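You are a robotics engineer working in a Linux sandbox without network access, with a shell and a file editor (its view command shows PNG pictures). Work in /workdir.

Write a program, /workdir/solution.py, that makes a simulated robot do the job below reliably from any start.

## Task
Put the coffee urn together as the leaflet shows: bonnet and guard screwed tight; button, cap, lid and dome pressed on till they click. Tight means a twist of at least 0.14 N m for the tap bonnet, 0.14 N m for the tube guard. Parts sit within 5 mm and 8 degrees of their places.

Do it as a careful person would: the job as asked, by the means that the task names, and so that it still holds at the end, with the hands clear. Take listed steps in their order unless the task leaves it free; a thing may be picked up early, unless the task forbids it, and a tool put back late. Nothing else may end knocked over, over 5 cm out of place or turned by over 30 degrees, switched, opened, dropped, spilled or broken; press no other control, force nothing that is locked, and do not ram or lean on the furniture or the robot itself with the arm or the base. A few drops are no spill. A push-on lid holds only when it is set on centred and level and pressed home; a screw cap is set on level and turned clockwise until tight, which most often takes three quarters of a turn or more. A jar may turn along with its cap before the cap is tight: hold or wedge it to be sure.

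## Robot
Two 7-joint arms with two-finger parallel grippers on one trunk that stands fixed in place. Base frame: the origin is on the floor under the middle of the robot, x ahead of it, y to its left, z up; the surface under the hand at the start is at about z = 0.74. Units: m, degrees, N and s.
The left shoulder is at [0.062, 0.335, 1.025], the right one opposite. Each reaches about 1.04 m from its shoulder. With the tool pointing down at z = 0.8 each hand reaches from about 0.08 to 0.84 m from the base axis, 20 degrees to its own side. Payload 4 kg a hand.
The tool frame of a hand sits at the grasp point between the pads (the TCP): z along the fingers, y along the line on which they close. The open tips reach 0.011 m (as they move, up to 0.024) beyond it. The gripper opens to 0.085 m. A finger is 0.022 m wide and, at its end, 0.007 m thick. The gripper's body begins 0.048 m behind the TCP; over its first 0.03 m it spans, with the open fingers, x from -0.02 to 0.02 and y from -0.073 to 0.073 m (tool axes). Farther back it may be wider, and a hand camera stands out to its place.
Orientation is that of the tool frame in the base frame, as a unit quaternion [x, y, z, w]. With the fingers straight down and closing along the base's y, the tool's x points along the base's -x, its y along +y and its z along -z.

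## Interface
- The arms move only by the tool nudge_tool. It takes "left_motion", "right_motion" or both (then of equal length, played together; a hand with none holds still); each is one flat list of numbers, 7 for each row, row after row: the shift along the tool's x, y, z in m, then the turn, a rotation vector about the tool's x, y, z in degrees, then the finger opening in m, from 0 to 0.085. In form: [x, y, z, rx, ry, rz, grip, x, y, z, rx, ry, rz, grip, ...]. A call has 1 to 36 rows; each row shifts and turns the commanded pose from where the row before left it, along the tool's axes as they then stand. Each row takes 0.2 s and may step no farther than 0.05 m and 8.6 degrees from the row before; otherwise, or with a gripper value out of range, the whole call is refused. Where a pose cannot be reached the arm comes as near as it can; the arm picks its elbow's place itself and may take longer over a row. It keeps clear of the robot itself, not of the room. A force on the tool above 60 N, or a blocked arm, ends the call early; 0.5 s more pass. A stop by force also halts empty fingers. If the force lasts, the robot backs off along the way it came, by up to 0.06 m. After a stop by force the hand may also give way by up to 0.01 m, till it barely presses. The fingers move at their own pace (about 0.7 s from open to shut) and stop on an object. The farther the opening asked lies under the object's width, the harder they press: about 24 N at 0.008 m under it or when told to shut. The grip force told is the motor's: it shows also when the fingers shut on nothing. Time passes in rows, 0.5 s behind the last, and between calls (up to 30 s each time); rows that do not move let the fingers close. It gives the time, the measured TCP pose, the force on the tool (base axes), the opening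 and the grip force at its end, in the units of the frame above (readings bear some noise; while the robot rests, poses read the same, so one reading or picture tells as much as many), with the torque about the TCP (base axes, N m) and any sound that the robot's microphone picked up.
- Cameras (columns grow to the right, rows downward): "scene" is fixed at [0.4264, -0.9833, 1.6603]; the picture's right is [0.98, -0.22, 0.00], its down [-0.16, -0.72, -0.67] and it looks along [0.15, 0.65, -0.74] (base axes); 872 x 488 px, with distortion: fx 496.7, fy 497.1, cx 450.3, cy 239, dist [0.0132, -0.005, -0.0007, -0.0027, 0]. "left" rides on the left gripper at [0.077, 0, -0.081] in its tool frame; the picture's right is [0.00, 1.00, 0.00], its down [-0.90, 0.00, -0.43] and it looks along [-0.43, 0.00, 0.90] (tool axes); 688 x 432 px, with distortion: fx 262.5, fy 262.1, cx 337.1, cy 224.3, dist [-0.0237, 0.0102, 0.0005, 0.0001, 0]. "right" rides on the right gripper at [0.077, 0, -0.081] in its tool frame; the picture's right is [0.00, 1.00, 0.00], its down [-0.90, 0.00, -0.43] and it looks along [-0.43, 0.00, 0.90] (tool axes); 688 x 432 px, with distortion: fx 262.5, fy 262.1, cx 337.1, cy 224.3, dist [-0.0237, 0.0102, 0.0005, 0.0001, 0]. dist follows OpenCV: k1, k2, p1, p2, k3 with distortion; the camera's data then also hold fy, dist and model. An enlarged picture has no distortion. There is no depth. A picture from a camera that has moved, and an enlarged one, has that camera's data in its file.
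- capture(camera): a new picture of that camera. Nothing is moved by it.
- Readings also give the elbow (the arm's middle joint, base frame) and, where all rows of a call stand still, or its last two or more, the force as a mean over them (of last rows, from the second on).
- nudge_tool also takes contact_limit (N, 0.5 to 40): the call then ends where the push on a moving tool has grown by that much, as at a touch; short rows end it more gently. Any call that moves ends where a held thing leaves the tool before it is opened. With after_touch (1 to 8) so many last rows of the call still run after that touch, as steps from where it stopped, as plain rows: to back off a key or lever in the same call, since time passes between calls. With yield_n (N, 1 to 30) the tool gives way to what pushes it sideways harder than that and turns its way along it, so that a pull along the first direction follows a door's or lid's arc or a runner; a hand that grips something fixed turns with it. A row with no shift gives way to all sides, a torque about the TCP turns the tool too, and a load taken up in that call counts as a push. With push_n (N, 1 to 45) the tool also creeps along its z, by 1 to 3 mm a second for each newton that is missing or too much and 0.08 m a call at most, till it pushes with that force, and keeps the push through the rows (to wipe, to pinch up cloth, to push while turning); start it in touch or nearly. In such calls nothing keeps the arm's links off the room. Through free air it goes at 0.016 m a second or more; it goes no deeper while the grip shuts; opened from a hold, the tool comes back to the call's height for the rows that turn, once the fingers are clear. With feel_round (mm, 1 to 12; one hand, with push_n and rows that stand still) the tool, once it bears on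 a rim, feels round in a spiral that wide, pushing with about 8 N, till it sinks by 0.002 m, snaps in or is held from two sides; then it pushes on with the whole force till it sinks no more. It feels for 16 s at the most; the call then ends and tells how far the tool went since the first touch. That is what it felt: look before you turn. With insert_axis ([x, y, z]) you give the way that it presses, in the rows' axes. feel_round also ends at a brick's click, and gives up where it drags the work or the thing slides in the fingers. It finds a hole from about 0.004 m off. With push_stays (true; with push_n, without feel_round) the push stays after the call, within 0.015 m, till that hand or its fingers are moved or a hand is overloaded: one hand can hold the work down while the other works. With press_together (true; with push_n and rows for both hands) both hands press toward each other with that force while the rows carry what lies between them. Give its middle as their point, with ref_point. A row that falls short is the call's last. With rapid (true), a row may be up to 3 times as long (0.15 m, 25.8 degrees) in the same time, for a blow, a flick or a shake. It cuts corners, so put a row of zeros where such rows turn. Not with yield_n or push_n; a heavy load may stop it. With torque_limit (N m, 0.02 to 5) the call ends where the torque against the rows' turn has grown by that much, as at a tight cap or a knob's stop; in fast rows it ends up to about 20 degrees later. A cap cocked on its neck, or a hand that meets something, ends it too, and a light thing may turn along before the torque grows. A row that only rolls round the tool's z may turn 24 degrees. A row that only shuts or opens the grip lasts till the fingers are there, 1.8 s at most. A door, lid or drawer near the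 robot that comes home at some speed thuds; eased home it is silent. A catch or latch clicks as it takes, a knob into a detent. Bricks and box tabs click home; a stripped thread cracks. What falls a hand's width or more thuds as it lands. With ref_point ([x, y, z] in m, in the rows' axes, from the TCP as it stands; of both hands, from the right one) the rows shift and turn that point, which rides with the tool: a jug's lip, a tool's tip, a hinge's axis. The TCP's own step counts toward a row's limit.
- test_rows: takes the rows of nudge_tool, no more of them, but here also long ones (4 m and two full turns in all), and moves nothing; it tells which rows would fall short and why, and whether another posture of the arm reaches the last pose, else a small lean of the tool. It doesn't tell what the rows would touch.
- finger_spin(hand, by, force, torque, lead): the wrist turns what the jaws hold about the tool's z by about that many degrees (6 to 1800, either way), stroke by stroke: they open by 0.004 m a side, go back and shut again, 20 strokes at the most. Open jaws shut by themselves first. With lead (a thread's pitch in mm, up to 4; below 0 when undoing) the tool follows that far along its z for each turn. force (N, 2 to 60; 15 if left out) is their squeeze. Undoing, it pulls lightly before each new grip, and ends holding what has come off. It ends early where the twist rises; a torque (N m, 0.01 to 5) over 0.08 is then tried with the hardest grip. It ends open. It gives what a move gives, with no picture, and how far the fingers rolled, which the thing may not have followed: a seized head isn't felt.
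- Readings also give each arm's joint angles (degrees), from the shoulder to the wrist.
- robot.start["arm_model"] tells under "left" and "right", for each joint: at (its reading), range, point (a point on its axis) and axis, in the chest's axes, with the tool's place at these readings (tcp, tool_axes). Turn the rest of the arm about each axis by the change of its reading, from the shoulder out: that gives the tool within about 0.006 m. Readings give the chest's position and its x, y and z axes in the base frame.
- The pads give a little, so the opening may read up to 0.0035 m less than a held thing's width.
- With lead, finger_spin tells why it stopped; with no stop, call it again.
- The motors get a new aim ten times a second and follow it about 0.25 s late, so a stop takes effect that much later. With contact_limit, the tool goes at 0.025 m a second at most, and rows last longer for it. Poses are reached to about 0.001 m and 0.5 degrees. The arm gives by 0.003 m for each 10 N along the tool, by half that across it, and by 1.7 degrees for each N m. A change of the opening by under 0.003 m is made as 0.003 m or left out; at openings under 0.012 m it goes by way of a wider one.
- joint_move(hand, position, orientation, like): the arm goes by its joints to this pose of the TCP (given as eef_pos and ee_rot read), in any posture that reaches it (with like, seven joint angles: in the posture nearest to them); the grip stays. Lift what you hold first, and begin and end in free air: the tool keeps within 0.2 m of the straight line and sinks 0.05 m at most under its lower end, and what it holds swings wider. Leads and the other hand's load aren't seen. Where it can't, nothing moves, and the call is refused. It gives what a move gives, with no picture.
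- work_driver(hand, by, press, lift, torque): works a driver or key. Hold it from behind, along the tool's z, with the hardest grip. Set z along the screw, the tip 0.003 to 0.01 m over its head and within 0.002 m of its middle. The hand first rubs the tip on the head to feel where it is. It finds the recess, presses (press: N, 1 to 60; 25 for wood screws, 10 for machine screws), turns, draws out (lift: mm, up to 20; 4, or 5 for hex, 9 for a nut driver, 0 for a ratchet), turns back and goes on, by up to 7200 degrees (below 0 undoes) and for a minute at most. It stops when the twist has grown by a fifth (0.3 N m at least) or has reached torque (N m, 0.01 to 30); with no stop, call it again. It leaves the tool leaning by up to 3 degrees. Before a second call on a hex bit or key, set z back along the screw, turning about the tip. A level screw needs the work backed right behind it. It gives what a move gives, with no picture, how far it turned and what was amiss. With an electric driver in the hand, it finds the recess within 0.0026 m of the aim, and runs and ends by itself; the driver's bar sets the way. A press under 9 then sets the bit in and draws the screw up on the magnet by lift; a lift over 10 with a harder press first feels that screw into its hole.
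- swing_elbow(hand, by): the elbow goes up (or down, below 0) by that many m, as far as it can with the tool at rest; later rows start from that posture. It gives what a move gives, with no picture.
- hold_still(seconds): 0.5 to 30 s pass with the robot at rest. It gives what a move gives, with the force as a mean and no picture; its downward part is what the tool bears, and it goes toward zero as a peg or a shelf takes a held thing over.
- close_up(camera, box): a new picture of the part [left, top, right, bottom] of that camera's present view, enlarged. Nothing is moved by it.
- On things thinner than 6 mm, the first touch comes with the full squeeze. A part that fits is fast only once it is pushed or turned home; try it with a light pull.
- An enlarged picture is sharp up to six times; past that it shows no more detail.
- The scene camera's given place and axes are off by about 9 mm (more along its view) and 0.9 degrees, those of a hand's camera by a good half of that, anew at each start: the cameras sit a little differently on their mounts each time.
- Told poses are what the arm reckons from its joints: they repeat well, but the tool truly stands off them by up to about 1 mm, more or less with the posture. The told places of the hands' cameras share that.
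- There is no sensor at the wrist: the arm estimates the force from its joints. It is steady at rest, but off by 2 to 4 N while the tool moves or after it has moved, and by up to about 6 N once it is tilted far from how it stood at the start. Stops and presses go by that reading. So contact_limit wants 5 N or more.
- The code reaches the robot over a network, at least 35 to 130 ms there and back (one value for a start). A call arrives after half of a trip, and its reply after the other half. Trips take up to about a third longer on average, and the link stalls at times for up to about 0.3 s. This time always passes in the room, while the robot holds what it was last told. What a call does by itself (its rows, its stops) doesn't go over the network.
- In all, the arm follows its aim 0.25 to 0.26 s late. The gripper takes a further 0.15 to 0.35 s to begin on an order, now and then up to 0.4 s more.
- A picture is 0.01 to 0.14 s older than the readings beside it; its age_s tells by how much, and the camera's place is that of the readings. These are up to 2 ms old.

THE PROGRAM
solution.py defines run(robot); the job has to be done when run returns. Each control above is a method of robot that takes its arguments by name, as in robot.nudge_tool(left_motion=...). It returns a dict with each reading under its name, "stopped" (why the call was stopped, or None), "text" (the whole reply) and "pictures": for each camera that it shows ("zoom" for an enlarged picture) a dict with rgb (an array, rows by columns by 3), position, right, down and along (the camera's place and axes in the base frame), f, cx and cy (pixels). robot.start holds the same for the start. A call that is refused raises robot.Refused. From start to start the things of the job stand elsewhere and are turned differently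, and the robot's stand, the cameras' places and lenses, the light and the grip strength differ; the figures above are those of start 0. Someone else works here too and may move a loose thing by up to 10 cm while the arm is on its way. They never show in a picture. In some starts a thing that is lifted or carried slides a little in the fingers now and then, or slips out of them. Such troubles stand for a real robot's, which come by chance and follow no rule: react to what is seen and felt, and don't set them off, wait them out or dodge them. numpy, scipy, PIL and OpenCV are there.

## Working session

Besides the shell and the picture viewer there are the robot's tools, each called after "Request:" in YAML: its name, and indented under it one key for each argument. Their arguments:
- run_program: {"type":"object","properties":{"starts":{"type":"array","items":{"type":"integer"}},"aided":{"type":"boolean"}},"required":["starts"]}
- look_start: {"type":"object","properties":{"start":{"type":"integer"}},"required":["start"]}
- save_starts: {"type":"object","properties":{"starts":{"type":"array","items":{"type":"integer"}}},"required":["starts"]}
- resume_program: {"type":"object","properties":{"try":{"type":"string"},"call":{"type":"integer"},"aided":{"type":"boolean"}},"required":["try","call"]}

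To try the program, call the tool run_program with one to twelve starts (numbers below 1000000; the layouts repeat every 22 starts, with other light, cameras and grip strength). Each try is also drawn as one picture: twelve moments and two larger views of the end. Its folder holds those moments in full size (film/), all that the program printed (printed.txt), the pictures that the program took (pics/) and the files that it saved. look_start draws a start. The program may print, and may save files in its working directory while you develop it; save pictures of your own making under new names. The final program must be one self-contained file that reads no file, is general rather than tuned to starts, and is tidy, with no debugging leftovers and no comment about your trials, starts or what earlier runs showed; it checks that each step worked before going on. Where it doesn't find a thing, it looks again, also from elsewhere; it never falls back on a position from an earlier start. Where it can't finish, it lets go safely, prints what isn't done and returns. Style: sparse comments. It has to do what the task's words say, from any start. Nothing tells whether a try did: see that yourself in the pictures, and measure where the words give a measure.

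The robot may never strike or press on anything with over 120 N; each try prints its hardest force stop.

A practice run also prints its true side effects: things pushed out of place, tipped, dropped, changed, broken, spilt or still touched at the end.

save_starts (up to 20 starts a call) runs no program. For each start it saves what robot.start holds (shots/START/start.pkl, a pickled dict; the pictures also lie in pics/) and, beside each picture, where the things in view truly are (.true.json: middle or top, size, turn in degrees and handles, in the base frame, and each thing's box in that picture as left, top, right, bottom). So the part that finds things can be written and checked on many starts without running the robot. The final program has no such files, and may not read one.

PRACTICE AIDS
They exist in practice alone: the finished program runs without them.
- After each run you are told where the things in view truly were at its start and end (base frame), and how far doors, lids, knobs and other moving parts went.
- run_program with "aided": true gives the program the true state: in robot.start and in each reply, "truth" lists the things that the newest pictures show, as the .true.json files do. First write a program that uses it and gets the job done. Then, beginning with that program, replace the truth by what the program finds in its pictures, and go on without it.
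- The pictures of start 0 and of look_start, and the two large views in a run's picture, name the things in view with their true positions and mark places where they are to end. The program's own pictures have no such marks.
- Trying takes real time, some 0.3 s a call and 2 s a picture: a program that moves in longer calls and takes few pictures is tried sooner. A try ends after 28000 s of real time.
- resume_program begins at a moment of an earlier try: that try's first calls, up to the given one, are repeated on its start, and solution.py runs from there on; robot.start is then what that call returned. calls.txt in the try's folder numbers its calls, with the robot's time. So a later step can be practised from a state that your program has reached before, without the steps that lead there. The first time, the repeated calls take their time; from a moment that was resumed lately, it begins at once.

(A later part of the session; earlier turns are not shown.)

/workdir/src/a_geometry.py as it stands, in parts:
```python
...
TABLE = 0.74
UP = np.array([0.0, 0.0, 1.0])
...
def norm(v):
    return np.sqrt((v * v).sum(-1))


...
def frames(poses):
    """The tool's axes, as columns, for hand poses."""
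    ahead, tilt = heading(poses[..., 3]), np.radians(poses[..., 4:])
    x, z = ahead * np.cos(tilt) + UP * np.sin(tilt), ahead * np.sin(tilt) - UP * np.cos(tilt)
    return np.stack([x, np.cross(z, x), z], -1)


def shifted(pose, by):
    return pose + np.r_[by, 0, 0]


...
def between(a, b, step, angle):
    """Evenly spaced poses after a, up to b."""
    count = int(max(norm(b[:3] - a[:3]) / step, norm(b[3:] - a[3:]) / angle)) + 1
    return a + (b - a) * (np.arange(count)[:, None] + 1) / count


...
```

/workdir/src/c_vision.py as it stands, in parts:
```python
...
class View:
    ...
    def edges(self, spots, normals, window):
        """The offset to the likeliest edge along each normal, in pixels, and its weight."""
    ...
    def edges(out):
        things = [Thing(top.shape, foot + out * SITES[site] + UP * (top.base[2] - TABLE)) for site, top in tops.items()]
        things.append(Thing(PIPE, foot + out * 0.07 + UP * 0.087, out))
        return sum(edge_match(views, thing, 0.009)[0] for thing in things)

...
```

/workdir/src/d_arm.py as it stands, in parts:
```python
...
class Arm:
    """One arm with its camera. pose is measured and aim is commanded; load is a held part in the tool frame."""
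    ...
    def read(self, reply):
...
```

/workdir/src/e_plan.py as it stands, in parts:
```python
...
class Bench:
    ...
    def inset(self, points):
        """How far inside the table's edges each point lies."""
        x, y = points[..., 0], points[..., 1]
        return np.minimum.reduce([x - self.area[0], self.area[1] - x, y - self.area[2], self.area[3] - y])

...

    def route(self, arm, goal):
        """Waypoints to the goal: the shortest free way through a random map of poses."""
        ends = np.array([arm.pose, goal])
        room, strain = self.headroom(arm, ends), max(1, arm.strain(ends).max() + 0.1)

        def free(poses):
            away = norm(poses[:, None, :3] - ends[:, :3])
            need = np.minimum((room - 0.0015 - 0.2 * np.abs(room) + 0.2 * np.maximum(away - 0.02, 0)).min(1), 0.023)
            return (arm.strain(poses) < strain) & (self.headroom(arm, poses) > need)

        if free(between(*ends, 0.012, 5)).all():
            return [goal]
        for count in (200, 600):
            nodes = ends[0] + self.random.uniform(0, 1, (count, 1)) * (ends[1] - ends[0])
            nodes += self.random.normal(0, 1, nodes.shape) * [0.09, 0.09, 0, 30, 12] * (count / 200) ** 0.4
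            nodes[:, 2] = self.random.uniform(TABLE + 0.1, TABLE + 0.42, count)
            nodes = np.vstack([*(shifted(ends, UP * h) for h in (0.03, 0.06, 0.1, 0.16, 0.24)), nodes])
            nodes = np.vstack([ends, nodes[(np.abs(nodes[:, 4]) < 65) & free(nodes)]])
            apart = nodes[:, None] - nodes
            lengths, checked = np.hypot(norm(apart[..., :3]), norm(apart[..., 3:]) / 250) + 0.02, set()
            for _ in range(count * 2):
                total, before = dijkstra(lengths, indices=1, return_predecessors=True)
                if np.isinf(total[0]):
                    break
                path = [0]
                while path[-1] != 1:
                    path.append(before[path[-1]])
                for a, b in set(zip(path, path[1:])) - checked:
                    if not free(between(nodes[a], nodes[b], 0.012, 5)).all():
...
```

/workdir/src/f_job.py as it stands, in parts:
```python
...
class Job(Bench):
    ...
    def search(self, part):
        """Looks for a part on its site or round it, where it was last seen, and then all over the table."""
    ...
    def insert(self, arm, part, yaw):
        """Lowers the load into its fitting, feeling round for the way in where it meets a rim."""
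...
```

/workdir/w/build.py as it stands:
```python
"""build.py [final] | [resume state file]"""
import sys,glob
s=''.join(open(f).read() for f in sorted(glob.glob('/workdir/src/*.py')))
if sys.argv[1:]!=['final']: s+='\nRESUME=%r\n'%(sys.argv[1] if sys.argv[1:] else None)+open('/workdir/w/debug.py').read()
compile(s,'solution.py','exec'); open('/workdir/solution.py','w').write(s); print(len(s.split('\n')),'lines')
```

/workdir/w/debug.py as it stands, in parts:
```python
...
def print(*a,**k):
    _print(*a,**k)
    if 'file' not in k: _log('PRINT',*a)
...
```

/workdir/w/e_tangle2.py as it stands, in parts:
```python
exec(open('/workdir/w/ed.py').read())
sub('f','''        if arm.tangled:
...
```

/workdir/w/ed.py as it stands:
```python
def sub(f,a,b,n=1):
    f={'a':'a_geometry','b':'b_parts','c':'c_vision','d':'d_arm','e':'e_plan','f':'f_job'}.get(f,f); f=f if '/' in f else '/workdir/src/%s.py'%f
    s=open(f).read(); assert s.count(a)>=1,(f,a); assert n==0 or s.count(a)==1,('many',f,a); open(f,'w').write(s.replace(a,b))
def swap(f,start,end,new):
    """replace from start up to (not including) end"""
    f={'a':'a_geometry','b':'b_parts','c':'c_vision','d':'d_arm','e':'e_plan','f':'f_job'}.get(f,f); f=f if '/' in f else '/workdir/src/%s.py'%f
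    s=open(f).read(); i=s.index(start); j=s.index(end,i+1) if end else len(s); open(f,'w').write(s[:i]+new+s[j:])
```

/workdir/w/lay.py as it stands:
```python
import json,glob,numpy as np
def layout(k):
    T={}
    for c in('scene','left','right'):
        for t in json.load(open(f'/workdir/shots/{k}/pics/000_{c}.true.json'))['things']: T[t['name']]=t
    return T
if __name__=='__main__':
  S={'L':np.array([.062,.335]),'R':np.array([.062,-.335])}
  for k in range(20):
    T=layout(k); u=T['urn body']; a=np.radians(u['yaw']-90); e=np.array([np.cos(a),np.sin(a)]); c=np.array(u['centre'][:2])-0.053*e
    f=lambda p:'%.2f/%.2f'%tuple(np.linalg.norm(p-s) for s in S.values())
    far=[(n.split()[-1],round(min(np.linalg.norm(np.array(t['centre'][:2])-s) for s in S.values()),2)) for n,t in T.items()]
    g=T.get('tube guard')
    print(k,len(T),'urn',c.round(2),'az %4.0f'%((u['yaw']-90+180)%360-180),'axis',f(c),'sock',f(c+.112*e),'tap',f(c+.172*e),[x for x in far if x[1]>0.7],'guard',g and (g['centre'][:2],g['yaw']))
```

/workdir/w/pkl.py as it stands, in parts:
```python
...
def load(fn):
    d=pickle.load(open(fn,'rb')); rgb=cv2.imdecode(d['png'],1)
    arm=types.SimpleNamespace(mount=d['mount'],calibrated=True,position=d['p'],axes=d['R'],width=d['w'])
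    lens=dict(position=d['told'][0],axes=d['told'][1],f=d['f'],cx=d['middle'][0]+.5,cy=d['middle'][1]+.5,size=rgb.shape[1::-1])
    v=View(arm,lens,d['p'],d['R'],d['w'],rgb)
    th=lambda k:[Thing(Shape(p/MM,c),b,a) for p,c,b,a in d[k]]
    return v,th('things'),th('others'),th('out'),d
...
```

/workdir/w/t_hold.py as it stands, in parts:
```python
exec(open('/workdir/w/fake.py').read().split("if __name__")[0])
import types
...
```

```bash
cd /workdir; grep -h -B2 -A30 "FORCE drop" runs/046_start104/log.txt | grep -E "FORCE|TRUTH|PRINT|< search| b[0-9]" | sed -E 's/ F \[[^]]*\] Tz[^w]*w/ w/' | cut -c1-170 | head -40
```

```text
41 t76     . r  3  [ 627.5 -250.8  117. ] [ 9.4 -0.2] w6.9 b63.7  
41 t76 FORCE drop plunger [ 627.5 -250.8  117. ]
42 t78     . r  1  [ 627.8 -250.5  116.6] [9.4 0. ] w12.9 b63.3  
43 t79     . r  1  [ 627.8 -250.5  116.6] [9.4 0. ] w0.0 b63.3  
44 t80 PRINT Trying again: the plunger slipped out of the fingers.
52 t92     . r swing  b0.03758861195491202 [ 556.5 -318.7  242.6] [43.6 25.3] w16.8  q-27,20,-22 right hand out of reach, approached as far as the arm can: row 1
54 t94 < search err [-0.1  0.5  0. ] tilt 90.0/90 cpu1.6
63 t112     . r  4  [ 559.6 -258.    67.6] [186.  -40.1] w6.9 b48.5  
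64 t115     . r  7  [ 532.4 -177.3  105.3] [144.5 -26.4] w6.9 b74.2 q23,35,-12 
110 t191     . r  2  [ 521.1 -285.4   83.4] [5.8 0.2] w32.3 b55.5  
110 t191 FORCE drop bonnet [ 521.1 -285.4   83.4]
111 t193     . r  1  [ 521.2 -285.1   83.2] [5.8 0.2] w38.9 b55.3  
112 t194     . r  1  [ 521.2 -285.1   83.2] [5.8 0.2] w23.8 b55.3  
113 t195 PRINT Trying again: the bonnet slipped out of the fingers.
116 t202     . r swing  b0.05945141137234987 [ 467.7 -177.5  244.3] [-63.4  24.7] w42.9  q78,32,63 right hand out of reach, approached as far as the arm can: row 1
123 t209 < search err [0.5 0.6 0.5] tilt 0.0/0 cpu5.5
126 t221     . r swing  b0.06201333589422718 [ 515.7 -262.4   68.5] [9.4 0.5] w45.5  q20,38,18 right hand out of reach, approached as far as the arm can: row 1
131 t230     . r  4  [ 515.5 -262.4   69.1] [9.4 0. ] w32.7 b40.3  
416 t713     . r  7  [ 512.7 -281.7  148.1] [  8.  -14.8] w22.1 b140.9 q0,39,-11 
417 t714     . r  2  [ 522.2 -318.7  131. ] [ -2.7 -13.3] w22.1 b121.7  
417 t714 FORCE drop guard [ 522.2 -318.7  131. ]
418 t715     . r  1  [ 522.4 -317.6  131.1] [ -2.5 -13.3] w28.1 b121.8  heard: thud
419 t716     . r  1  [ 522.4 -317.6  131.1] [ -2.5 -13.3] w12.9 b121.8  
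420 t718 PRINT Trying again: the guard slipped out of the fingers.
429 t730 < search err [-0.9  0.8  0.4] tilt 91.6/92 cpu2.5
437 t747     . r  4  [ 603.5 -403.8   72.1] [ 43.5 -30.1] w22.1 b57.4  
438 t750     . r  9  [ 506.6 -217.1  139.8] [ 7.5 -3.8] w22.1 b86.4 q30,34,26 
439 t753     . r  9  [415.  -27.8 209.3] [-29.3  22.3] w22.1 b128.3 q88,30,50 
560 t983     . r  4  [ 693.1 -215.3  120.8] [11. 10.] w29.7 b92.4  
560 t983 FORCE drop cap [ 693.1 -215.3  120.8]
561 t984     . r  1  [ 693.3 -215.5  121. ] [11. 10.] w35.6 b92.6  
562 t986     . r  1  [ 693.2 -215.5  121. ] [10.9 10. ] w20.5 b92.6  
563 t987 PRINT Trying again: the cap slipped out of the fingers.
567 t993     . r swing  b0.03772288771574382 [ 633.4 -109.4  243.5] [-59.   25.3] w39.6  q41,45,19 right hand out of reach, approached as far as the arm can: row 1
573 t1000     . r swing  b0.03657282675641092 [ 624.6 -287.   242.3] [45.5 24.9] w39.6  q-17,28,-17 right hand out of reach, approached as far as the arm can: row 1
575 t1002 < search err [-0.6  0.7  0.7] tilt 0.0/0 cpu1.3
583 t1017     . r  4  [ 714.5 -189.8   68.1] [-17.4  -0.1] w28.7 b41.2  
613 t1057     . r  4  [ 743.3 -139.7  263.7] [13.8 22.7] w7.9 b130.8  
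613 t1057 FORCE drop stem [ 743.3 -139.7  263.7]
614 t1058     . r  1  [ 743.5 -139.9  264. ] [13.8 22.7] w13.5 b131.1  heard: thud
```

```bash
cd /workdir; cat > w/dropstat.py <<'E'
import re,glob,pickle,numpy as np,collections
N={'plunger':'tap plunger','bonnet':'tap bonnet','button':'tap button','sight tube':'sight tube','guard':'tube guard','cap':'guard cap','stem':'pump stem','sleeve':'spacer sleeve','basket':'coffee basket','spreader':'spreader plate','lid':'urn lid','dome':'lid dome'}
R=collections.defaultdict(list)
for f in sorted(glob.glob('runs/0*/log.txt')):
    L=open(f).read().split('\n'); d=f.rsplit('/',1)[0]
    for i,l in enumerate(L):
        m=re.search(r'FORCE drop ([a-z ]+) \[(.*)\]',l)
        if not m: continue
        name=m.group(1); p=np.array(m.group(2).split(),float)
        b=re.search(r' b(-?[\d.]+)',L[i-1]); b=float(b.group(1)) if b else np.nan
        dist=None
        for k in L[i+1:]:
            if 'FORCE' in k or '< install' in k: break
            q=re.search(r'fit (fits/\d+_\w+_locate) q([\d.]+)',k)
            if q and float(q.group(2))>0.3:
                try: t=pickle.load(open(d+'/'+q.group(1)+'.pkl','rb'))['truth'].get(N[name])
                except Exception: t=None
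                if t: dist=np.hypot(*(np.array(t['centre'][:2])*1000-p[:2]))
                break
        R[name].append((b,dist))
for n,v in R.items():
    print(n,' '.join('%.0f:%s'%(b,'?' if x is None else '%.0f'%x) for b,x in sorted(v,key=lambda t:t[0])))
E
python3 w/dropstat.py; echo; for f in $(grep -L "FORCE drop" runs/0[23]*/log.txt); do grep -B8 "slipped out" $f | grep -E "> (pick|insert|set_down)|< locate| b[0-9-]|PRINT" | sed -E 's/ F \[[^]]*\] Tz[^w]*w/ w/' | cut -c1-110 | tail -4; done | head -120
```

```text
plunger 53:3 62:4 64:39 66:1 91:14 102:1 109:0
bonnet 39:2 41:1 56:23 63:8 67:1 70:2 141:57 141:108
button 52:2 57:0 99:0 107:8 111:23 142:1 163:45 164:2 174:137
sight tube 76:1 77:5 82:1 84:2 85:1 92:71 97:2 180:7
cap 40:5 40:3 41:2 57:5 63:65 65:3 92:33 157:7 168:498
stem 128:112 131:112 136:4 148:130 200:96 245:174 255:180 256:114 269:114
basket 40:3 41:2 42:3 54:4 61:2 85:5 101:5 149:17 171:15 199:6
sleeve 79:23 85:2 100:4 153:227 206:? 206:56 239:1 241:1
dome 65:49 72:72 84:? 104:100 115:97 120:55 153:? 218:36 226:82
spreader 40:90 40:2 54:4 59:3 116:2 136:1 150:3
lid 40:6 62:1 78:1 107:4 141:7 144:3 145:6
guard 56:36 63:62 63:32 86:256 87:24 122:128

744 t1268     . l  4  [486.4 300.2  91.8] [-4.6 -0.3] w29.2 b39.9  
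744 t1268 > set_down left  
745 t1270     . l  11  [521.1 148.6 106.4] [-20.2  -0.2] w18.8 b54.5 q25,37,6 stopped in row 7 (left hand): th
745 t1270 PRINT Trying again: the lid slipped out of the fingers.
459 t738 < locate err [1.4 1.  0.5] tilt 0.0/0 cpu0.1
465 t746     . r  4  [634.2 171.6  72.9] [41.5 20.2] w10.1 b40.4  stopped in row 4 (right hand): the held thin
465 t746 PRINT Trying again: the spreader slipped out of the fingers.
414 t686     . l  4  [661.4 206.3  88.3] [-42.3  10. ] w15.5 b41.6  
414 t686 > insert left basket 
415 t689     . l  5  [661.  206.1 183.4] [-42.3  10. ] w6.8 b136.7 q5,41,-6 stopped in row 5 (left hand): the 
415 t689 PRINT Trying again: the basket slipped out of the fingers.
354 t626     . r  4  [ 756.2 -265.    68.6] [ 5.5 10. ] w29.5 b40.4  
354 t626 > insert right cap 
355 t629     . r  11  [ 596.3 -155.9  204.7] [14.9 18.9] w19.5 b177.0 q15,27,-3 heard: thud | stopped in row 1
355 t629 PRINT Trying again: the cap slipped out of the fingers.
412 t701     . l  4  [735.1 170.8  87.7] [31.7 19.9] w14.7 b39.7  
412 t701 > insert left basket 
413 t704     . l  7  [677.4 132.2 228.3] [ 4.3 14.9] w6.8 b180.2 q26,40,11 heard: thud | stopped in row 7 (lef
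413 t704 PRINT Trying again: the basket slipped out of the fingers.
392 t640 < locate err [-0.4 -0.2  0. ] tilt 0.0/0 cpu0.1
397 t647     . r  4  [656.  -34.3  89. ] [26.9  0.1] w5.9 b43.0  stopped in row 4 (right hand): the held thing
397 t647 PRINT Trying again: the basket slipped out of the fingers.
377 t611 < locate err [ 2.1 -1.8  0.2] tilt 0.0/0 cpu0.1
381 t617     . r  4  [ 503.3 -195.2  174.7] [-42.4  19.9] w0.0 b41.6  stopped in row 4 (right hand): the held 
381 t617 PRINT Trying again: the stem slipped out of the fingers.
220 t370 < locate err [-0.7 -0.1  0.4] tilt 91.6/92 cpu1.8
225 t379     . l  4  [487.8 -12.2  73. ] [-89.9 -29.9] w14.9 b58.3  
225 t379 PRINT Trying again: the guard slipped out of the fingers.
168 t289     . r  4  [ 604.9 -499.9  138.8] [-16.7   0. ] w9.9 b52.6  
168 t289 > insert right sight tube 
169 t290     . r  15  [ 610.3 -362.6  166.2] [-8.9  0.1] w0.0 b80.0 q8,40,21 stopped in row 6 (right hand): th
169 t290 PRINT Trying again: the sight tube slipped out of the fingers.
699 t1075     . r  4  [467.8 -84.4  70.5] [31.6  0.1] w19.6 b39.7  
699 t1075 > insert right spreader 
700 t1078     . r  9  [ 449.1 -125.6  230.2] [29.5  2.7] w10.1 b199.4 q25,20,-2 stopped in row 8 (right hand):
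700 t1078 PRINT Trying again: the spreader slipped out of the fingers.
364 t595 PRINT Trying again: the sleeve slipped out of the fingers.
544 t874 < locate err [-1.  -0.1  0. ] tilt 0.0/0 cpu0.2
549 t883     . r  4  [632.1  12.8  92.2] [ 0.9 10.1] w18.8 b39.3  stopped in row 4 (right hand): the held thin
549 t883 PRINT Trying again: the lid slipped out of the fingers.
433 t720     . l  4  [662.  210.9  86.8] [-71.8  20.4] w14.7 b39.2  
433 t720 > insert left basket 
434 t722     . l  10  [671.4 186.  202.6] [-63.6  21.9] w7.7 b155.1 q-2,40,-12 heard: thud | stopped in row 6 
434 t722 PRINT Trying again: the basket slipped out of the fingers.
465 t740     . r  4  [507.9 164.9  93.2] [48.2  9.9] w29.7 b40.2  
465 t740 > insert right lid 
466 t742     . r  14  [535.7  78.  163.1] [41.1 11.6] w20.8 b110.2 q43,41,5 stopped in row 5 (right hand): the
466 t742 PRINT Trying again: the lid slipped out of the fingers.
453 t760 < locate err [-0.   0.3  0.5] tilt 0.0/0 cpu0.1
458 t767     . r  4  [581.4  -1.8  70.8] [32.3  0.1] w10.3 b40.7  stopped in row 4 (right hand): the held thin
458 t767 PRINT Trying again: the spreader slipped out of the fingers.
586 t893     . r  1  [570.1 -90.6 280.5] [25.7 -0.1] w14.5 b245.5  stopped in row 1 (right hand): the held thi
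587 t894     . r  2  [570.  -90.5 280.1] [25.7 -0.1] w19.5 b245.1  
588 t896     . r  2 c6 [570.7 -90.5 278.2] [25.7 -0.4] w20.5 b243.2  
588 t896 PRINT Trying again: the dome slipped out of the fingers.
428 t700 PRINT Trying again: the spreader slipped out of the fingers.
442 t720 < locate err [1.  0.1 0.5] tilt 0.0/0 cpu0.1
446 t726     . l  4  [739.5 212.5  73.6] [-70.5  29.8] w10.5 b40.2  stopped in row 4 (left hand): the held thi
447 t728 PRINT Trying again: the spreader slipped out of the fingers.
438 t698     . r  4  [ 531.7 -323.4  180.6] [20.1  4.4] w18.2 b144.8  
439 t699     . r swing  b0.03795184780464121 [ 531.4 -322.8  180.1] [20.1  4.4] w8.9 b144.3 q-13,27,-18 right 
440 t700     . r  6  [ 530.2 -320.9  179.1] [21.6  4.4] w8.9 b143.3 q-13,27,-19 stopped in row 1 (right hand):
441 t701 PRINT Trying again: the sleeve slipped out of the fingers.
223 t357     . r  4  [ 546.8 -549.7   72.7] [-45.  -29.9] w21.1 b56.9  
223 t357 > set_down right  
224 t359     . r  11  [ 540.  -433.7  136.4] [-45.3 -16.4] w10.8 b99.8 q-5,45,22 stopped in row 6 (right hand)
225 t360 PRINT Trying again: the guard slipped out of the fingers.
43 t83 > insert right plunger 
44 t85     . r  3  [ 828.7 -206.2  156.2] [ 9.5 19.8] w6.6 b99.8  
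45 t86     . r  6  [ 750.3 -179.3  182.8] [23.2 20. ] w0.0 b126.4 q4,47,-11 heard: thud | stopped in row 5 (ri
46 t87 PRINT Trying again: the plunger slipped out of the fingers.
729 t1099     . r  4  [ 534.9 -628.9   70.4] [-32.    0.1] w20.1 b39.8  
729 t1099 > insert right spreader 
730 t1102     . r  14  [ 612.8 -425.7  227.4] [-10.5   4.6] w9.5 b197.0 q-3,34,12 heard: thud | stopped in row
731 t1104 PRINT Trying again: the spreader slipped out of the fingers.
233 t354 < locate err [-1.3  0.   0.5] tilt 0.0/0 cpu0.1
239 t362     . r  4  [ 599.8 -302.8  138.5] [3.3 0.3] w0.0 b52.0  stopped in row 4 (right hand): the held thin
240 t364 PRINT Trying again: the sight tube slipped out of the fingers.
639 t938     . l  4  [768.9 192.3  71.7] [-11.5  10. ] w20.0 b40.0  
639 t938 > set_down left  
640 t940     . l  12  [663.1  89.   84.1] [-1.  10.4] w10.5 b52.4 q32,51,18 stopped in row 7 (left hand): the 
641 t942 PRINT Trying again: the spreader slipped out of the fingers.
269 t417     . r  7  [ 516.7 -428.3   79.4] [53.8 36.5] w26.6 b66.7 q-46,42,-15 
270 t419     . r  7  [ 521.  -327.6   93.6] [18.5 12.8] w26.6 b80.3 q19,32,31 
271 t421     . r  7  [ 525.3 -228.9  107.2] [-16.6 -10.8] w17.6 b95.6 q35,48,47 stopped in row 7 (right hand):
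272 t422 PRINT flip: the dome slipped out of the fingers
229 t376     . r  7  [ 479.  -267.1  320.7] [96.2 -0.2] w29.6 b298.7 q-11,18,-27 
230 t376 > pick cap
231 t382     . r  10  [ 649.3 -255.9  147.9] [95.1 28.8] w41.1 b121.2 q-21,54,-31 heard: thud
232 t383 PRINT flip: the cap slipped out of the fingers
186 t311 < locate err [1.9 1.1 0. ] tilt 0.0/0 cpu1.5
188 t315     . r swing  b0.03500361019749597 [ 457.9 -328.4   77.1] [ 15.5 -30. ] w39.2  q12,49,14 right hand 
192 t322     . r  4  [ 458.7 -329.8   77.3] [ 15.6 -30.2] w16.4 b39.7  stopped in row 4 (right hand): the held
193 t323 PRINT flip: the dome slipped out of the fingers
387 t685     . r  4  [ 553.6 -473.    66.9] [-15.7   0. ] w29.6 b40.3  
387 t685 > insert right cap 
388 t688     . r  5  [ 554.  -472.1  167.1] [-15.7   0. ] w18.3 b140.5 q-5,35,17 heard: thud | stopped in row 
389 t690 PRINT Trying again: the cap slipped out of the fingers.
43 t79 PRINT Trying again: the plunger slipped out of the fingers.
232 t382 < locate err [ 1.  -1.2  0. ] tilt 0.0/0 cpu2.4
238 t392     . r  4  [ 564.2 -463.   136.8] [-74.5   9.9] w11.5 b41.0  stopped in row 4 (right hand): the held
239 t393 PRINT Trying again: the guard slipped out of the fingers.
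467 t792     . l  4  [613.  353.7  91.7] [ 1.9 -0.2] w28.7 b40.0  
467 t792 > set_down left  
468 t794     . l  6  [605.  264.6 105.9] [-12.6  -3.3] w18.4 b54.3 q8,45,2 stopped in row 5 (left hand): the h
469 t795 PRINT Trying again: the lid slipped out of the fingers.
605 t953 > insert right dome 
606 t954     . r  3  [ 707.6 -112.   135.7] [19.2  0.1] w28.1 b101.8  
607 t956     . r  8  [ 661.3 -132.5  228.7] [19.7 -0.8] w16.8 b194.8 q20,50,6 heard: thud | stopped in row 5 (
608 t957 PRINT Trying again: the dome slipped out of the fingers.
184 t326     . r  4  [ 732.7 -322.1  138.2] [1.5 9.9] w10.0 b49.3  
184 t326 > insert right sight tube 
185 t329     . r  11  [ 724.3 -159.4  193.7] [33.8  8.7] w0.0 b104.8 q14,51,3 stopped in row 8 (right hand): t
186 t330 PRINT Trying again: the sight tube slipped out of the fingers.
520 t828     . l  4  [475.  283.1  93.3] [-82.4  20. ] w20.7 b39.3  stopped in row 4 (left hand): the held thi
521 t829 PRINT Trying again: the lid slipped out of the fingers.
```

```bash
cd /workdir; for f in $(grep -L "FORCE drop" runs/0[23]*/log.txt); do python3 - $f <<'E'
import sys,re,numpy as np
L=open(sys.argv[1]).read().split('\n'); part=''; slipped=False
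for l in L:
    m=re.search(r'> install (.*)',l)
    if m: part=m.group(1); slipped=False
    if 'slipped' in l: slipped=True
    m=re.search(r'TRUTH moved ([a-z ]+) \[(.*?)\] (\S+) (\S+) -> \[(.*?)\] (\S+) (\S+)',l)
    if m and not slipped:
        a=np.array(m.group(2).split(),float); b=np.array(m.group(5).split(),float)
        if abs(a[2]-b[2])<2 and a[2]<70 and np.hypot(*(a-b)[:2])>25 and m.group(1)!='urn body':
            print(sys.argv[1][5:-8],l.split()[1],'during',part or 'survey','moved',m.group(1),'%.0f'%np.hypot(*(a-b)[:2]))
E
done | awk '{$1="";$2="";print}' | sort | uniq -c | sort -k2 | head -70
```

```text
      1   during basket moved coffee basket 43
      1   during bonnet moved coffee basket 28
      1   during bonnet moved coffee basket 36
      1   during bonnet moved coffee basket 48
      1   during bonnet moved coffee basket 56
      1   during bonnet moved tap bonnet 37
      1   during bonnet moved tap bonnet 48
      1   during bonnet moved tap bonnet 56
      1   during bonnet moved tap bonnet 58
      1   during bonnet moved tap bonnet 76
      1   during bonnet moved tap bonnet 92
      1   during button moved tap button 34
      1   during button moved tap button 38
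      1   during button moved tap button 53
      1   during button moved tap button 56
      1   during button moved tap button 60
      1   during button moved tap button 66
      2   during button moved tap button 72
      1   during cap moved guard cap 94
      1   during dome moved lid dome 85
      1   during guard moved lid dome 64
      1   during guard moved tube guard 30
      1   during guard moved tube guard 63
      2   during guard moved tube guard 67
      1   during lid moved urn lid 84
      1   during plunger moved pump stem 39
      1   during sleeve moved spacer sleeve 61
      1   during spreader moved spreader plate 60
      1   during survey moved guard cap 75
      1   during survey moved tap bonnet 44
```

```bash
cd /workdir; grep -n "TRUTH moved coffee basket" runs/0[23]*/log.txt | awk -F: '$2<330' | cut -c1-170 | head; grep -n "TRUTH moved pump stem" runs/0[23]*/log.txt | awk -F: '$2<130' | cut -c1-170 | head -4;  cat src/b_parts.py
```

```text
runs/024_start36/log.txt:35:38 t68    TRUTH moved pump stem [ 370. -376.   64.] -133.0 0 -> [ 362. -338.   64.] -139.0 32
runs/024_start36/log.txt:37:39 t70    TRUTH moved pump stem [ 362. -338.   64.] -139.0 32 -> [ 351. -286.   12.] -173.0 98
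# ---------------------------------------------------------------- the urn and its parts

BODY = Shape([(0, 0), (77, 0), (71, 55), (70, 55), (70, 202), (71, 202), (71, 205), (68, 205), (68, 68), (30.1, 68),
              (30.1, 76), (23.8, 76), (20.4, 72.5), (20.4, 68), (0, 68)])
TAP = Shape([(0, 47), (6, 47), (11.5, 68), (11.5, 104), (8.5, 104), (8.5, 78), (0, 78)])
SOCKET = Shape([(0, 72), (12.5, 72), (12.5, 96), (8, 96), (8, 108), (5.5, 108), (5.5, 96), (0, 96)], 'gold')
PIPE = Shape([(0, 0), (9, 0), (9, 92), (0, 92)])
HANDLE = Shape([(0, 150), (26, 150), (26, 176), (0, 176)], 'black')
HOLDER = Shape([(0, 0), (34, 0), (34, 22), (0, 22)], 'wood')
PARKED_HAND = Shape([(0, 0), (75, 0), (100, 90), (100, 200), (60, 200), (60, 400), (0, 400)])
MOUNTS = {'well': BODY, 'socket': SOCKET, 'tap': TAP}
SITES = {'well': 0.0, 'socket': 0.112, 'tap': 0.172}


class Part(Thing):
    """A part to be fitted at a site of the urn.

    grip: the grip's width, and the fingertips' height on the part.
    heights: where its bottom clears the work, meets its fitting, has surely entered it, and is home.
    leans: how far its axis leans in each way that it can rest; the second is on its side.
    """

    def __init__(self, name, colour, profile, grip, site, heights, finish='set', leans=(0, 90)):
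        super().__init__(Shape(profile, colour))
        self.name, self.site, self.finish, self.leans = name, site, finish, leans
        self.width, self.hold = np.array(grip) * MM
        self.clear, self.meet, self.entered, self.seat = TABLE + np.array(heights) * MM
        self.release = max(self.seat, self.entered - 0.012)
        self.stands = bool(self.shape.radius > self.shape.height / 10)
        mirrored = self.shape.surface(60)[0] * [1, 1, -1] + UP * self.shape.height
        self.reversible = self.shape.distance(mirrored).max() < MM
        self.axis = leaning(0, leans[name == 'guard'])
        self.fitted = self.done = self.fallen = False
        self.missed_at, self.thread, self.setbacks = [], 0, 0

    def lose(self, where, fallen=False):
        self.base, self.fitted = None, False
        self.missed_at.append(where)
        self.fallen |= fallen or len(self.missed_at) > 1

    @property
    def likely_leans(self):
        return self.leans if self.fallen else [round(self.lean, 1)]

    def gripping(self, thing, poses):
        """The poses, moved to where they grip this part in the thing's place."""
        cosine = -frames(poses)[..., 2] @ thing.axis
        hold = self.hold
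        if self.lies and thing.base[2] < TABLE + 0.04:
            hold = min(hold, 0.07, max(self.shape.height - 0.017, GAP))
        crossing = hold + 0.014 * np.abs(cosine) + 0.011 * np.sqrt(np.maximum(1 - cosine ** 2, 0))
        if self.width > 0.009:  # a rod is only ever taken by its shaft
            crossing = np.where(cosine > -0.15, crossing, self.shape.height - crossing)
        return pinching(thing.base + thing.axis * crossing[..., None], poses, thing.floor)


TAP_GRIP = Part('tap', 'steel', TAP.profile / MM, (23, 92), 'tap', (104, 104, 104, 0))


def parts_list():
    return [
        Part('plunger', 'steel', [(0, 0), (6.8, 0), (8, 2), (8, 20), (3.5, 20), (3.5, 48), (2.3, 50), (0, 50)],
             (7, 30), 'tap', (104, 104, 81, 78)),
        Part('bonnet', 'black', [(4.2, 15), (4.2, 9), (11.9, 9), (11.9, 0), (16.3, 0), (16.3, 15), (4.2, 15),
                                 (4.2, 14)],
             (32.6, 4), 'tap', (128, 119, 103, 95.5), 'screw', (0, 90, 98, 180)),
        Part('button', 'red', [(0, 10), (3.9, 10), (3.9, 0), (10.4, 0), (11, 0.6), (11, 10), (12, 12), (12, 16),
                               (8, 19), (0, 19)], (24, 5), 'tap', (128, 128, 126, 118), 'press', (0, 85, 180)),
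        Part('sight tube', 'blue', [(0, 0), (4, 0), (5, 1.5), (5, 83.5), (4, 85), (0, 85)],
             (10, 63), 'socket', (108, 108, 99, 96)),
        Part('guard', 'steel', [(8.5, 88), (8.5, 0), (13.2, 0), (13.2, 17), (11, 17), (11, 88), (8.5, 88), (8.5, 87)],
             (22, 70), 'socket', (181, 108, 106, 96), 'screw', (0, 91.6, 180)),
        Part('cap', 'gold', [(0, 8), (11.5, 8), (11.5, 0), (14.5, 0), (14.6, 12.3), (11, 15.3), (0, 15.3)],
             (29.2, 3), 'socket', (184, 184, 182.5, 176), 'press', (0, 90, 180)),
        Part('stem', 'steel', [(0, 0), (18.3, 0), (20, 2), (20, 6.7), (4, 15.2), (4, 49), (9, 49), (9, 53), (4, 53),
                               (4, 125.7), (2.5, 128.5), (0, 128.5)],
             (8, 108), 'well', (205, 76, 71, 68), leans=(0, 97.6)),
        Part('sleeve', 'gold', [(4.6, 20), (4.6, 0), (8.3, 0), (8.85, 0.6), (8.85, 19.4), (8.3, 20), (4.6, 20),
                                (4.6, 19)], (18, 8), 'well', (205, 196, 172, 121)),
        Part('basket', 'steel', [(4.5, 40), (4.5, 0), (56, 0), (58, 2), (58, 40), (56.7, 40), (56.7, 3), (8, 3),
                                 (8, 40), (4.5, 40), (4.5, 39)], (16, 22), 'well', (205, 196, 149, 141), leans=(0,)),
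        Part('spreader', 'steel', [(4.5, 19), (4.5, 0), (59, 0), (59, 3), (10, 3), (10, 19), (4.5, 19), (4.5, 18)],
             (19.3, 6.5), 'well', (205, 196, 188, 181.5), leans=(0,)),
        Part('lid', 'steel', [(0, 8), (64, 8), (64, 0), (66.5, 0), (68, 2), (68, 7), (73, 7), (73, 10.6), (50, 20),
                              (15, 26), (15, 40), (8.2, 40), (8.2, 30), (0, 30)],
             (30, 28), 'well', (205, 205, 203.5, 198), 'press', (0,)),
        Part('dome', 'orange', [(0, 0), (7.3, 0), (8, 2.5), (8, 10), (14, 10), (14, 20), (11, 26), (0, 28)],
             (28, 11), 'well', (238, 238, 235, 228.5), 'press', (0, 90, 53, 157, 180)),
    ]
```

```bash
cd /workdir; for f in $(grep -L "FORCE drop" runs/0[23]*/log.txt); do awk -v f=$f '/> install/{p=$0} /TRUTH moved coffee basket/ && p~/bonnet/ {print f, $0}' $f; done | cut -c1-170
```

```text
runs/034_start74/log.txt 664 t1019    TRUTH moved coffee basket [715. 139.  20.] 104.0 0 -> [715. 139.  70.] 104.0 0
runs/034_start74/log.txt 665 t1023    TRUTH moved coffee basket [715. 139.  70.] 104.0 0 -> [635. 435.  81.] 134.0 0
runs/034_start74/log.txt 666 t1024    TRUTH moved coffee basket [635. 435.  81.] 134.0 0 -> [634. 435.  50.] 134.0 0
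runs/034_start74/log.txt 667 t1025    TRUTH moved coffee basket [634. 435.  50.] 134.0 0 -> [635. 434.  26.] 134.0 0
runs/034_start74/log.txt 668 t1027    TRUTH moved coffee basket [635. 434.  26.] 134.0 0 -> [635. 434.  20.] 134.0 0
runs/034_start74/log.txt 703 t1079    TRUTH moved coffee basket [635. 434.  20.] 135.0 0 -> [645. 469.  20.] 137.0 0
runs/034_start74/log.txt 704 t1079    TRUTH moved coffee basket [645. 469.  20.] 137.0 0 -> [648. 481.  20.] 138.0 0
runs/034_start74/log.txt 705 t1082    TRUTH moved coffee basket [648. 481.  20.] 138.0 0 -> [652. 494.  20.] 140.0 0
runs/034_start75/log.txt 436 t786    TRUTH moved coffee basket [718. 156.  20.] 89.0 0 -> [718. 155.  73.] 88.0 0
runs/034_start75/log.txt 437 t788    TRUTH moved coffee basket [718. 155.  73.] 88.0 0 -> [703. 346.  97.] 99.0 2
runs/034_start75/log.txt 438 t790    TRUTH moved coffee basket [703. 346.  97.] 99.0 2 -> [620. 504.  49.] 89.0 0
runs/034_start75/log.txt 439 t792    TRUTH moved coffee basket [620. 504.  49.] 89.0 0 -> [621. 504.  25.] 88.0 0
runs/034_start75/log.txt 440 t794    TRUTH moved coffee basket [621. 504.  25.] 88.0 0 -> [622. 505.  20.] 88.0 0
runs/034_start75/log.txt 522 t933    TRUTH moved coffee basket [620. 505.  20.] 88.0 0 -> [601. 558.  20.] 88.0 0
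runs/034_start76/log.txt 441 t699    TRUTH moved coffee basket [856. 152.  20.] -6.0 0 -> [810. 166.  20.] -6.0 0
runs/034_start76/log.txt 442 t699    TRUTH moved coffee basket [810. 166.  20.] -6.0 0 -> [783. 174.  20.] -6.0 0
```

```bash
cd /workdir; cat > w/dropstat2.py <<'E'
import re,glob,pickle,numpy as np,collections
N={'plunger':'tap plunger','bonnet':'tap bonnet','button':'tap button','sight tube':'sight tube','guard':'tube guard','cap':'guard cap','stem':'pump stem','sleeve':'spacer sleeve','basket':'coffee basket','spreader':'spreader plate','lid':'urn lid','dome':'lid dome'}
R=collections.defaultdict(list)
for f in sorted(glob.glob('runs/0*/log.txt')):
    L=open(f).read().split('\n'); d=f.rsplit('/',1)[0]
    for i,l in enumerate(L):
        if 'the held thi' not in l and not re.search(r'stopped in row \d+ \(\w+ hand\): t',l): continue
        s=None
        for k in L[i+1:i+8]:
            s=s or re.search(r'PRINT.*the ([a-z ]+) slipped',k)
        if not s or any('FORCE' in k for k in L[i-4:i+1]): continue
        name=s.group(1); p=np.array(re.search(r'\[(.*?)\]',l).group(1).split(),float)
        b=re.search(r' b(-?[\d.]+) ',l); b=float(b.group(1)) if b else np.nan
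        dist=None
        for k in L[i+1:]:
            if 'FORCE' in k or '< install' in k: break
            q=re.search(r'fit (fits/\d+_\w+_locate) q([\d.]+)',k)
            if q and float(q.group(2))>0.3:
                try: t=pickle.load(open(d+'/'+q.group(1)+'.pkl','rb'))['truth'].get(N[name])
                except Exception: t=None
                if t: dist=np.hypot(*(np.array(t['centre'][:2])*1000-p[:2]))
                break
        R[name].append((b,dist))
for n,v in R.items():
    print(n,' '.join('%.0f:%s'%(b,'?' if x is None else '%.0f'%x) for b,x in sorted(v,key=lambda t:t[0])))
E
python3 w/dropstat2.py; cat w/fake.py; cat w/t_full.py
```

```text
sleeve 27:29 32:30 33:21 36:49 40:20 40:12 40:1 40:1 41:3 43:? 49:1 76:3 94:? 143:139 170:227
lid 39:4 39:4 54:44 54:42 110:32 134:27 242:?
spreader 40:3 40:2 41:2 41:2 52:44 89:37 107:69 197:30 199:5
basket 43:2 137:? 155:9 180:10
guard 41:2 43:53 48:145 73:19 100:34
cap 58:68 140:104 157:77 177:70
stem 42:93 44:1 46:2 63:31 64:11 83:2 117:70 117:25
sight tube 52:2 80:46 99:3 105:49
dome 40:295 96:128 195:? 242:2 242:? 245:4 246:?
plunger 41:2 44:1 126:87 133:36
button 171:79 203:228
"""Offline kinematic stand-in for planner tests."""
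import sys,glob,pickle,time; sys.path.insert(0,'/workdir/w')
exec(''.join(open(f).read() for f in sorted(glob.glob('/workdir/src/[a-f]_*.py'))))
from lay import layout
np.set_printoptions(precision=3,suppress=True,linewidth=170)
NAMES={'plunger':'tap plunger','bonnet':'tap bonnet','button':'tap button','sight tube':'sight tube','guard':'tube guard','cap':'guard cap','stem':'pump stem','sleeve':'spacer sleeve','basket':'coffee basket','spreader':'spreader plate','lid':'urn lid','dome':'lid dome'}
class Fake:
    def __init__(s,k): s.start=pickle.load(open(f'/workdir/shots/{k}/start.pkl','rb')); s.start['text']=''
    def capture(s,camera): return s.start
def put(arm,pose): arm.pose=np.array(pose,float); arm.position=arm.pose[:3]; arm.axes=frames(arm.pose); arm.aim,arm.aim_axes=arm.pose,arm.axes
def world(k):
    j=Job(Fake(k)); T=layout(k); u=T['urn body']; yaw=u['yaw']-90.
    j.set_urn(np.array(u['centre'])-0.053*heading(yaw),yaw); j.area=np.array([0.36,1.08,-0.8,0.55]); j.leaflet=Leaflet(np.array([0.86,-0.5,TABLE]),0)
    for p in j.parts:
        t=T.get(NAMES[p.name])
        if t is None: p.base=np.array([0.45,0.0,TABLE]); continue
        c=np.array(t['centre'])
        if t['tilt']>45: r=resting(p.shape,np.r_[c[:2],TABLE],t['yaw'],p.leans[1]); p.base,p.axis=r.base,r.axis
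        else: p.base=np.r_[c[:2],TABLE+0.005*(p.name=='sight tube')]
    j.holder=Thing(HOLDER,np.r_[j.parts[3].base[:2],TABLE])
    for a in j.arms: put(a,a.park); a.calibrated=True
    return j
def fake_go(self,pose,step=0,**k): put(self,pose); return True
Arm.go=fake_go; Arm.lift_elbow=Arm.untangle=lambda s:0; Job.check_grip=lambda s,a:0
if __name__=='__main__':
  for k in map(int,sys.argv[1:]):
    j=world(k); out=[]; t0=time.time(); l=j.leeway(); out.append('leeway %.0f'%l)
    if l<60:
        pull,swing=j.handier_place(); out.append('haul %s %s grips %s'%(pull*1000,swing,[(a.side,k_,round(c,1),p_[3:]) for a in j.arms for k_,(c,p_) in j.grasps(a,TAP_GRIP,j.mounts['tap']).items()])); j.set_urn(j.foot+pull,j.yaw+swing)
    for p in j.parts:
      try:
        s=p.name[:4]
        for hop in range(5):
            arm,pose,place,aim=j.plan(p); h=j.hover_height(p,pose); arm.opening=arm.width=p.width+0.012
            j.go_look(arm,[p],shifted(pose,UP*h)); j.travel(arm,shifted(pose,UP*h)); put(arm,pose); arm.hold(p); arm.part=p; p.base=None; put(arm,shifted(pose,UP*h)); arm.opening=arm.width=p.width
            s+=' %s%.0f'%(arm.side[0].upper(),pose[4])+('/%.0f'%aim[4] if aim[4]!=pose[4] else '')
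            if place:
                j.travel(arm,shifted(arm.placing(place,aim[3])[0],UP*.035)); p.base,p.axis=place.base,place.axis; arm.load=None; put(arm,shifted(arm.pose,UP*0.01)); continue
            over=j.approach(arm,aim[3]); j.go_look(arm,j.stack(p.site),over); j.travel(arm,over)
            p.base,p.axis,p.fitted=j.site(p.site,p.seat),UP,True; arm.load=None; put(arm,shifted(over,UP*0.01)); break
        if p.finish=='screw':
            arm,*sw=j.stroke(p); sw=j.sweep(p,*sw); s+=' [%s%.0f %.0f]'%(arm.side[0].upper(),sw[0,4],sw[0,3]-sw[-1,3]); j.travel(arm,shifted(sw[0],UP*.03))
      except Setback as e:
        s+=' !!'+str(e); p.base,p.axis,p.fitted=j.site(p.site,p.seat),UP,True
        for a in j.arms: a.load=None; put(a,a.park)
      out.append(s)
    print(k,'t%.0f'%(time.time()-t0),'|'.join(out))
"""Offline run of the install state machine after a random fall. t_full.py seed count [names]"""
import sys,io,contextlib; sys.path.insert(0,'/workdir/w')
from fake import *
import fake
rng=np.random.default_rng(int(sys.argv[1])); S={}
Arm.follow=lambda s,poses,**k:(put(s,poses[-1]),True)[1]
Arm.settle=lambda s,pose,*a:put(s,pose)
def _grip(s,o): s.opening=s.width=float(o)
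Arm.grip=_grip
def locate(j,arm,part):
    v=arm.prospect(arm.pose); pts,_,share=v.outline([part],j.solids(part)); S['log'].append('s%.0f'%(share*100))
    if share<0.3: S['true'][part.name]=part.copy(); part.lose(part.centre); raise Setback('hidden')
def search(j,part): t=S['true'][part.name]; part.base,part.axis=t.base,t.axis
def seize(j,arm,part,pose,height,squarely=True):
    j.travel(arm,shifted(pose,UP*height)); put(arm,pose); arm.grip(part.width); S['log'].append(('' if squarely else 'odd:'+part.name[:3])+'%s%.0f'%(arm.side[0].upper(),pose[4]))
def touch_down(j,arm,place):
    put(arm,shifted(arm.pose,-UP*0.03)); arm.part.base,arm.part.axis=np.r_[arm.carried().base[:2],place.base[2]],place.axis; j.let_go(arm)
def attach(j,arm,part,yaw):
    over=j.approach(arm,yaw); j.go_look(arm,j.stack(part.site),over); j.travel(arm,over)
    part.base,part.axis,part.fitted=j.site(part.site,part.seat),UP,True; arm.load=None
_lose=Part.lose
def lose(p,*a,**k):
    if p.base is not None: S['true'][p.name]=p.copy()
    _lose(p,*a,**k)
Part.lose=lose
Job.locate,Job.search,Job.seize,Job.touch_down,Job.attach=locate,search,seize,touch_down,attach
Job.measure_load=Job.tighten=Job.lift_clear=lambda *a:0
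names=sys.argv[3].split(',') if len(sys.argv)>3 else [p.name for p in parts_list()]
only=int(sys.argv[4]) if len(sys.argv)>4 else None
for case in range(int(sys.argv[2])):
    rng=np.random.default_rng([int(sys.argv[1]),case])
    if only is not None and case!=only: continue
    k=int(rng.integers(20)); name=names[rng.integers(len(names))]; j=world(k); S.update(log=[],true={})
    if j.leeway()<60: pull,swing=j.handier_place(); j.set_urn(j.foot+pull,j.yaw+swing)
    j.least_stroke=0
    for p in j.parts:
        if p.name.startswith(name): break
        p.base,p.axis,p.fitted=j.site(p.site,p.seat),UP,True
    lean=p.leans[rng.integers(len(p.leans))] if p.stands else p.leans[1]
    home=p.base[:2].copy()
    while True:
        c=np.r_[home+(j.site(p.site)[:2]-home)*rng.uniform(0,0.8)+rng.normal(0,0.07,2),TABLE]; r=resting(p.shape,c,rng.uniform(0,360),lean); h=r.hull()
        if j.inset(h).min()>0 and all(t.distance(h).min()>0.002 and t.distance(r.centre[None])[0]>0.002 and r.distance(t.hull()).min()>0.001 for t in j.solids(p)) and j.leaflet.distance(h).min()>0: break
    p.base,p.axis,p.fallen=r.base,r.axis,True; t0=time.time(); out=io.StringIO(); res='ok'
    gap=min(t.distance(h).min() for t in j.solids(p))
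    with contextlib.redirect_stdout(out):
        try: j.install(p)
        except Setback: res='FAIL'
    msgs=[l[14:] for l in out.getvalue().split('\n') if l]
    print(res,case,'L%d'%k,name,'lean',lean,'at',np.round(c[:2]*1000),'gap %.0f urn %.0f'%(gap*1000,norm((c-j.foot)[:2])*1000),'t%.0f'%(time.time()-t0),' '.join(S['log'][:14]),{m:msgs.count(m) for m in msgs} or '',flush=True)
```

```bash
cd /workdir; cat > w/t_route.py <<'E'
import sys,io,contextlib; sys.path.insert(0,'/workdir/w')
import fake
from fake import *
Arm.tangled=False
REC=[]
_route=Job.route
def route(j,arm,goal):
    t0=time.process_time(); w=_route(j,arm,goal)
    if arm.load:
        P=np.vstack([arm.pose,w]); pts=np.vstack([np.linspace(a,b,30) for a,b in zip(P,P[1:])]); c=pts[:,:3]+frames(pts)@arm.load.centre
        d=np.r_[0,norm(np.diff(c,axis=0))]
        if d.sum()>0.12:
            h=c[:,2]-TABLE-arm.load.shape.height/2; ins=j.inset(c)
            REC.append((arm.part.name,d.sum(),(h*d).sum()/d.sum(),(d*np.exp(-ins/(0.02+0.4*np.maximum(h,0)))).sum()/d.sum(),len(w),time.process_time()-t0,norm(np.diff(P[:,3:],axis=0)).sum()))
    return w
Job.route=route
src=open('/workdir/w/fake.py').read().split("if __name__=='__main__':")[1]
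out=io.StringIO()
with contextlib.redirect_stdout(out): exec('if 1:'+src)
print([l for l in out.getvalue().replace('|','\n').split('\n') if '!!' in l])
import collections
for n in dict.fromkeys(r[0] for r in REC):
    a=np.array([r[1:] for r in REC if r[0]==n]); print('%-10s n%d len %.2f h %.3f off %.3f legs %.1f cpu %.1f turn %.0f'%(n,len(a),*a.mean(0)))
a=np.array([r[1:] for r in REC]); print('all',a.mean(0))
E
cp -r src w/src_v3; time python3 w/t_route.py 0 2 4 7 9 12 14 17
```

```text
Traceback (most recent call last):
  File "/workdir/w/t_route.py", line 20, in <module>
    print([l for l in out.getvalue().replace('|','\n').split('\n') if '!!' in l])
                      ^^^^^^^^^^^^
AttributeError: 'list' object has no attribute 'getvalue'

real	1m27.446s
user	1m36.572s
sys	0m1.774s
```

```bash
cd /workdir; sed -i 's/out=io.StringIO()/OUT=io.StringIO()/; s/redirect_stdout(out)/redirect_stdout(OUT)/; s/out.getvalue/OUT.getvalue/' w/t_route.py
export OMP_NUM_THREADS=1 OPENBLAS_NUM_THREADS=1
python3 w/t_route.py 0 2 4 7 9 12 14 17 > w/route_old.txt &
sleep 3
cat > w/e_low.py <<'E'
exec(open('/workdir/w/ed.py').read())
sub('e','''    def route(self, arm, goal):
        """Waypoints to the goal: the shortest free way through a random map of poses."""
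''','''    def toll(self, arm, poses):
        """The cost of a way through each pose: a load is best carried low and far from the table's edges."""
        if not arm.load:
            return np.ones(len(poses))
        centres = poses[:, :3] + frames(poses) @ arm.load.centre
        return 1 + (centres[:, 2] - TABLE) ** 2 / (0.04 * (np.abs(self.inset(centres)) + 0.02))

    def route(self, arm, goal):
        """Waypoints to the goal: the cheapest free way through a random map of poses."""
''')
sub('e','''        if free(between(*ends, 0.012, 5)).all():
            return [goal]
''','''        if (not arm.load or norm((goal - arm.pose)[:2]) < 0.12) and free(between(*ends, 0.012, 5)).all():
            return [goal]
        line = np.linspace(*ends, 5) * [1, 1, 0, 1, 1]
        line = np.vstack([shifted(line, UP * (ends[:, 2].min() + h)) for h in (0.01, 0.04, 0.07)])
''')
sub('e','''            nodes[:, 2] = self.random.uniform(TABLE + 0.1, TABLE + 0.42, count)
            nodes = np.vstack([*(shifted(ends, UP * h) for h in (0.03, 0.06, 0.1, 0.16, 0.24)), nodes])
''','''            nodes[:, 2] = self.random.triangular(TABLE + 0.07, TABLE + 0.1, TABLE + 0.5, count)
            nodes = np.vstack([*(shifted(ends, UP * h) for h in (0.03, 0.06, 0.1, 0.16, 0.24)), line, nodes])
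''')
sub('e','''            apart = nodes[:, None] - nodes
            lengths, checked = np.hypot(norm(apart[..., :3]), norm(apart[..., 3:]) / 250) + 0.02, set()
''','''            apart, tolls, checked = nodes[:, None] - nodes, self.toll(arm, nodes) / 2, set()
            lengths = np.hypot(norm(apart[..., :3]), norm(apart[..., 3:]) / 250) * (tolls[:, None] + tolls) + 0.02
''')
E
python3 w/e_low.py; python3 w/t_route.py 0 2 4 7 9 12 14 17 > w/route_new.txt; wait; paste -d'\n' w/route_old.txt w/route_new.txt
```

```text
[]
[]
plunger    n8 len 0.36 h 0.106 off 0.117 legs 2.0 cpu 0.6 turn 45
plunger    n8 len 0.36 h 0.086 off 0.080 legs 2.5 cpu 0.7 turn 46
bonnet     n8 len 0.35 h 0.130 off 0.100 legs 2.5 cpu 0.3 turn 49
bonnet     n8 len 0.37 h 0.113 off 0.079 legs 2.6 cpu 0.3 turn 55
button     n8 len 0.31 h 0.110 off 0.177 legs 2.1 cpu 0.1 turn 42
button     n8 len 0.36 h 0.092 off 0.134 legs 2.5 cpu 0.1 turn 49
sight tube n8 len 0.38 h 0.106 off 0.057 legs 1.8 cpu 0.1 turn 38
sight tube n8 len 0.39 h 0.095 off 0.020 legs 2.8 cpu 0.3 turn 47
guard      n16 len 0.38 h 0.099 off 0.126 legs 2.0 cpu 0.1 turn 102
guard      n15 len 0.44 h 0.082 off 0.079 legs 3.1 cpu 0.9 turn 115
cap        n8 len 0.42 h 0.158 off 0.108 legs 2.1 cpu 0.2 turn 63
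cap        n8 len 0.51 h 0.128 off 0.061 legs 3.4 cpu 0.6 turn 69
stem       n8 len 0.37 h 0.178 off 0.127 legs 2.1 cpu 0.1 turn 36
stem       n8 len 0.43 h 0.163 off 0.064 legs 3.2 cpu 0.5 turn 60
sleeve     n8 len 0.42 h 0.184 off 0.123 legs 2.4 cpu 0.2 turn 72
sleeve     n8 len 0.44 h 0.155 off 0.071 legs 3.5 cpu 0.5 turn 92
basket     n10 len 0.35 h 0.196 off 0.096 legs 2.0 cpu 0.1 turn 31
basket     n8 len 0.41 h 0.176 off 0.081 legs 3.0 cpu 0.3 turn 43
spreader   n11 len 0.43 h 0.148 off 0.066 legs 2.2 cpu 0.1 turn 57
spreader   n11 len 0.47 h 0.134 off 0.048 legs 3.0 cpu 0.4 turn 63
lid        n9 len 0.44 h 0.157 off 0.125 legs 2.0 cpu 0.1 turn 64
lid        n9 len 0.51 h 0.138 off 0.076 legs 3.6 cpu 0.5 turn 66
dome       n8 len 0.37 h 0.178 off 0.180 legs 2.0 cpu 0.1 turn 52
dome       n8 len 0.41 h 0.164 off 0.116 legs 3.2 cpu 0.3 turn 60
all [ 0.385  0.144  0.116  2.091  0.168 57.421]
all [ 0.427  0.125  0.075  3.047  0.466 67.167]
```

```bash
cd /workdir; python3 w/build.py final; cp solution.py w/final_v4.py; awk 'length>120' solution.py
```

```text
1788 lines
```

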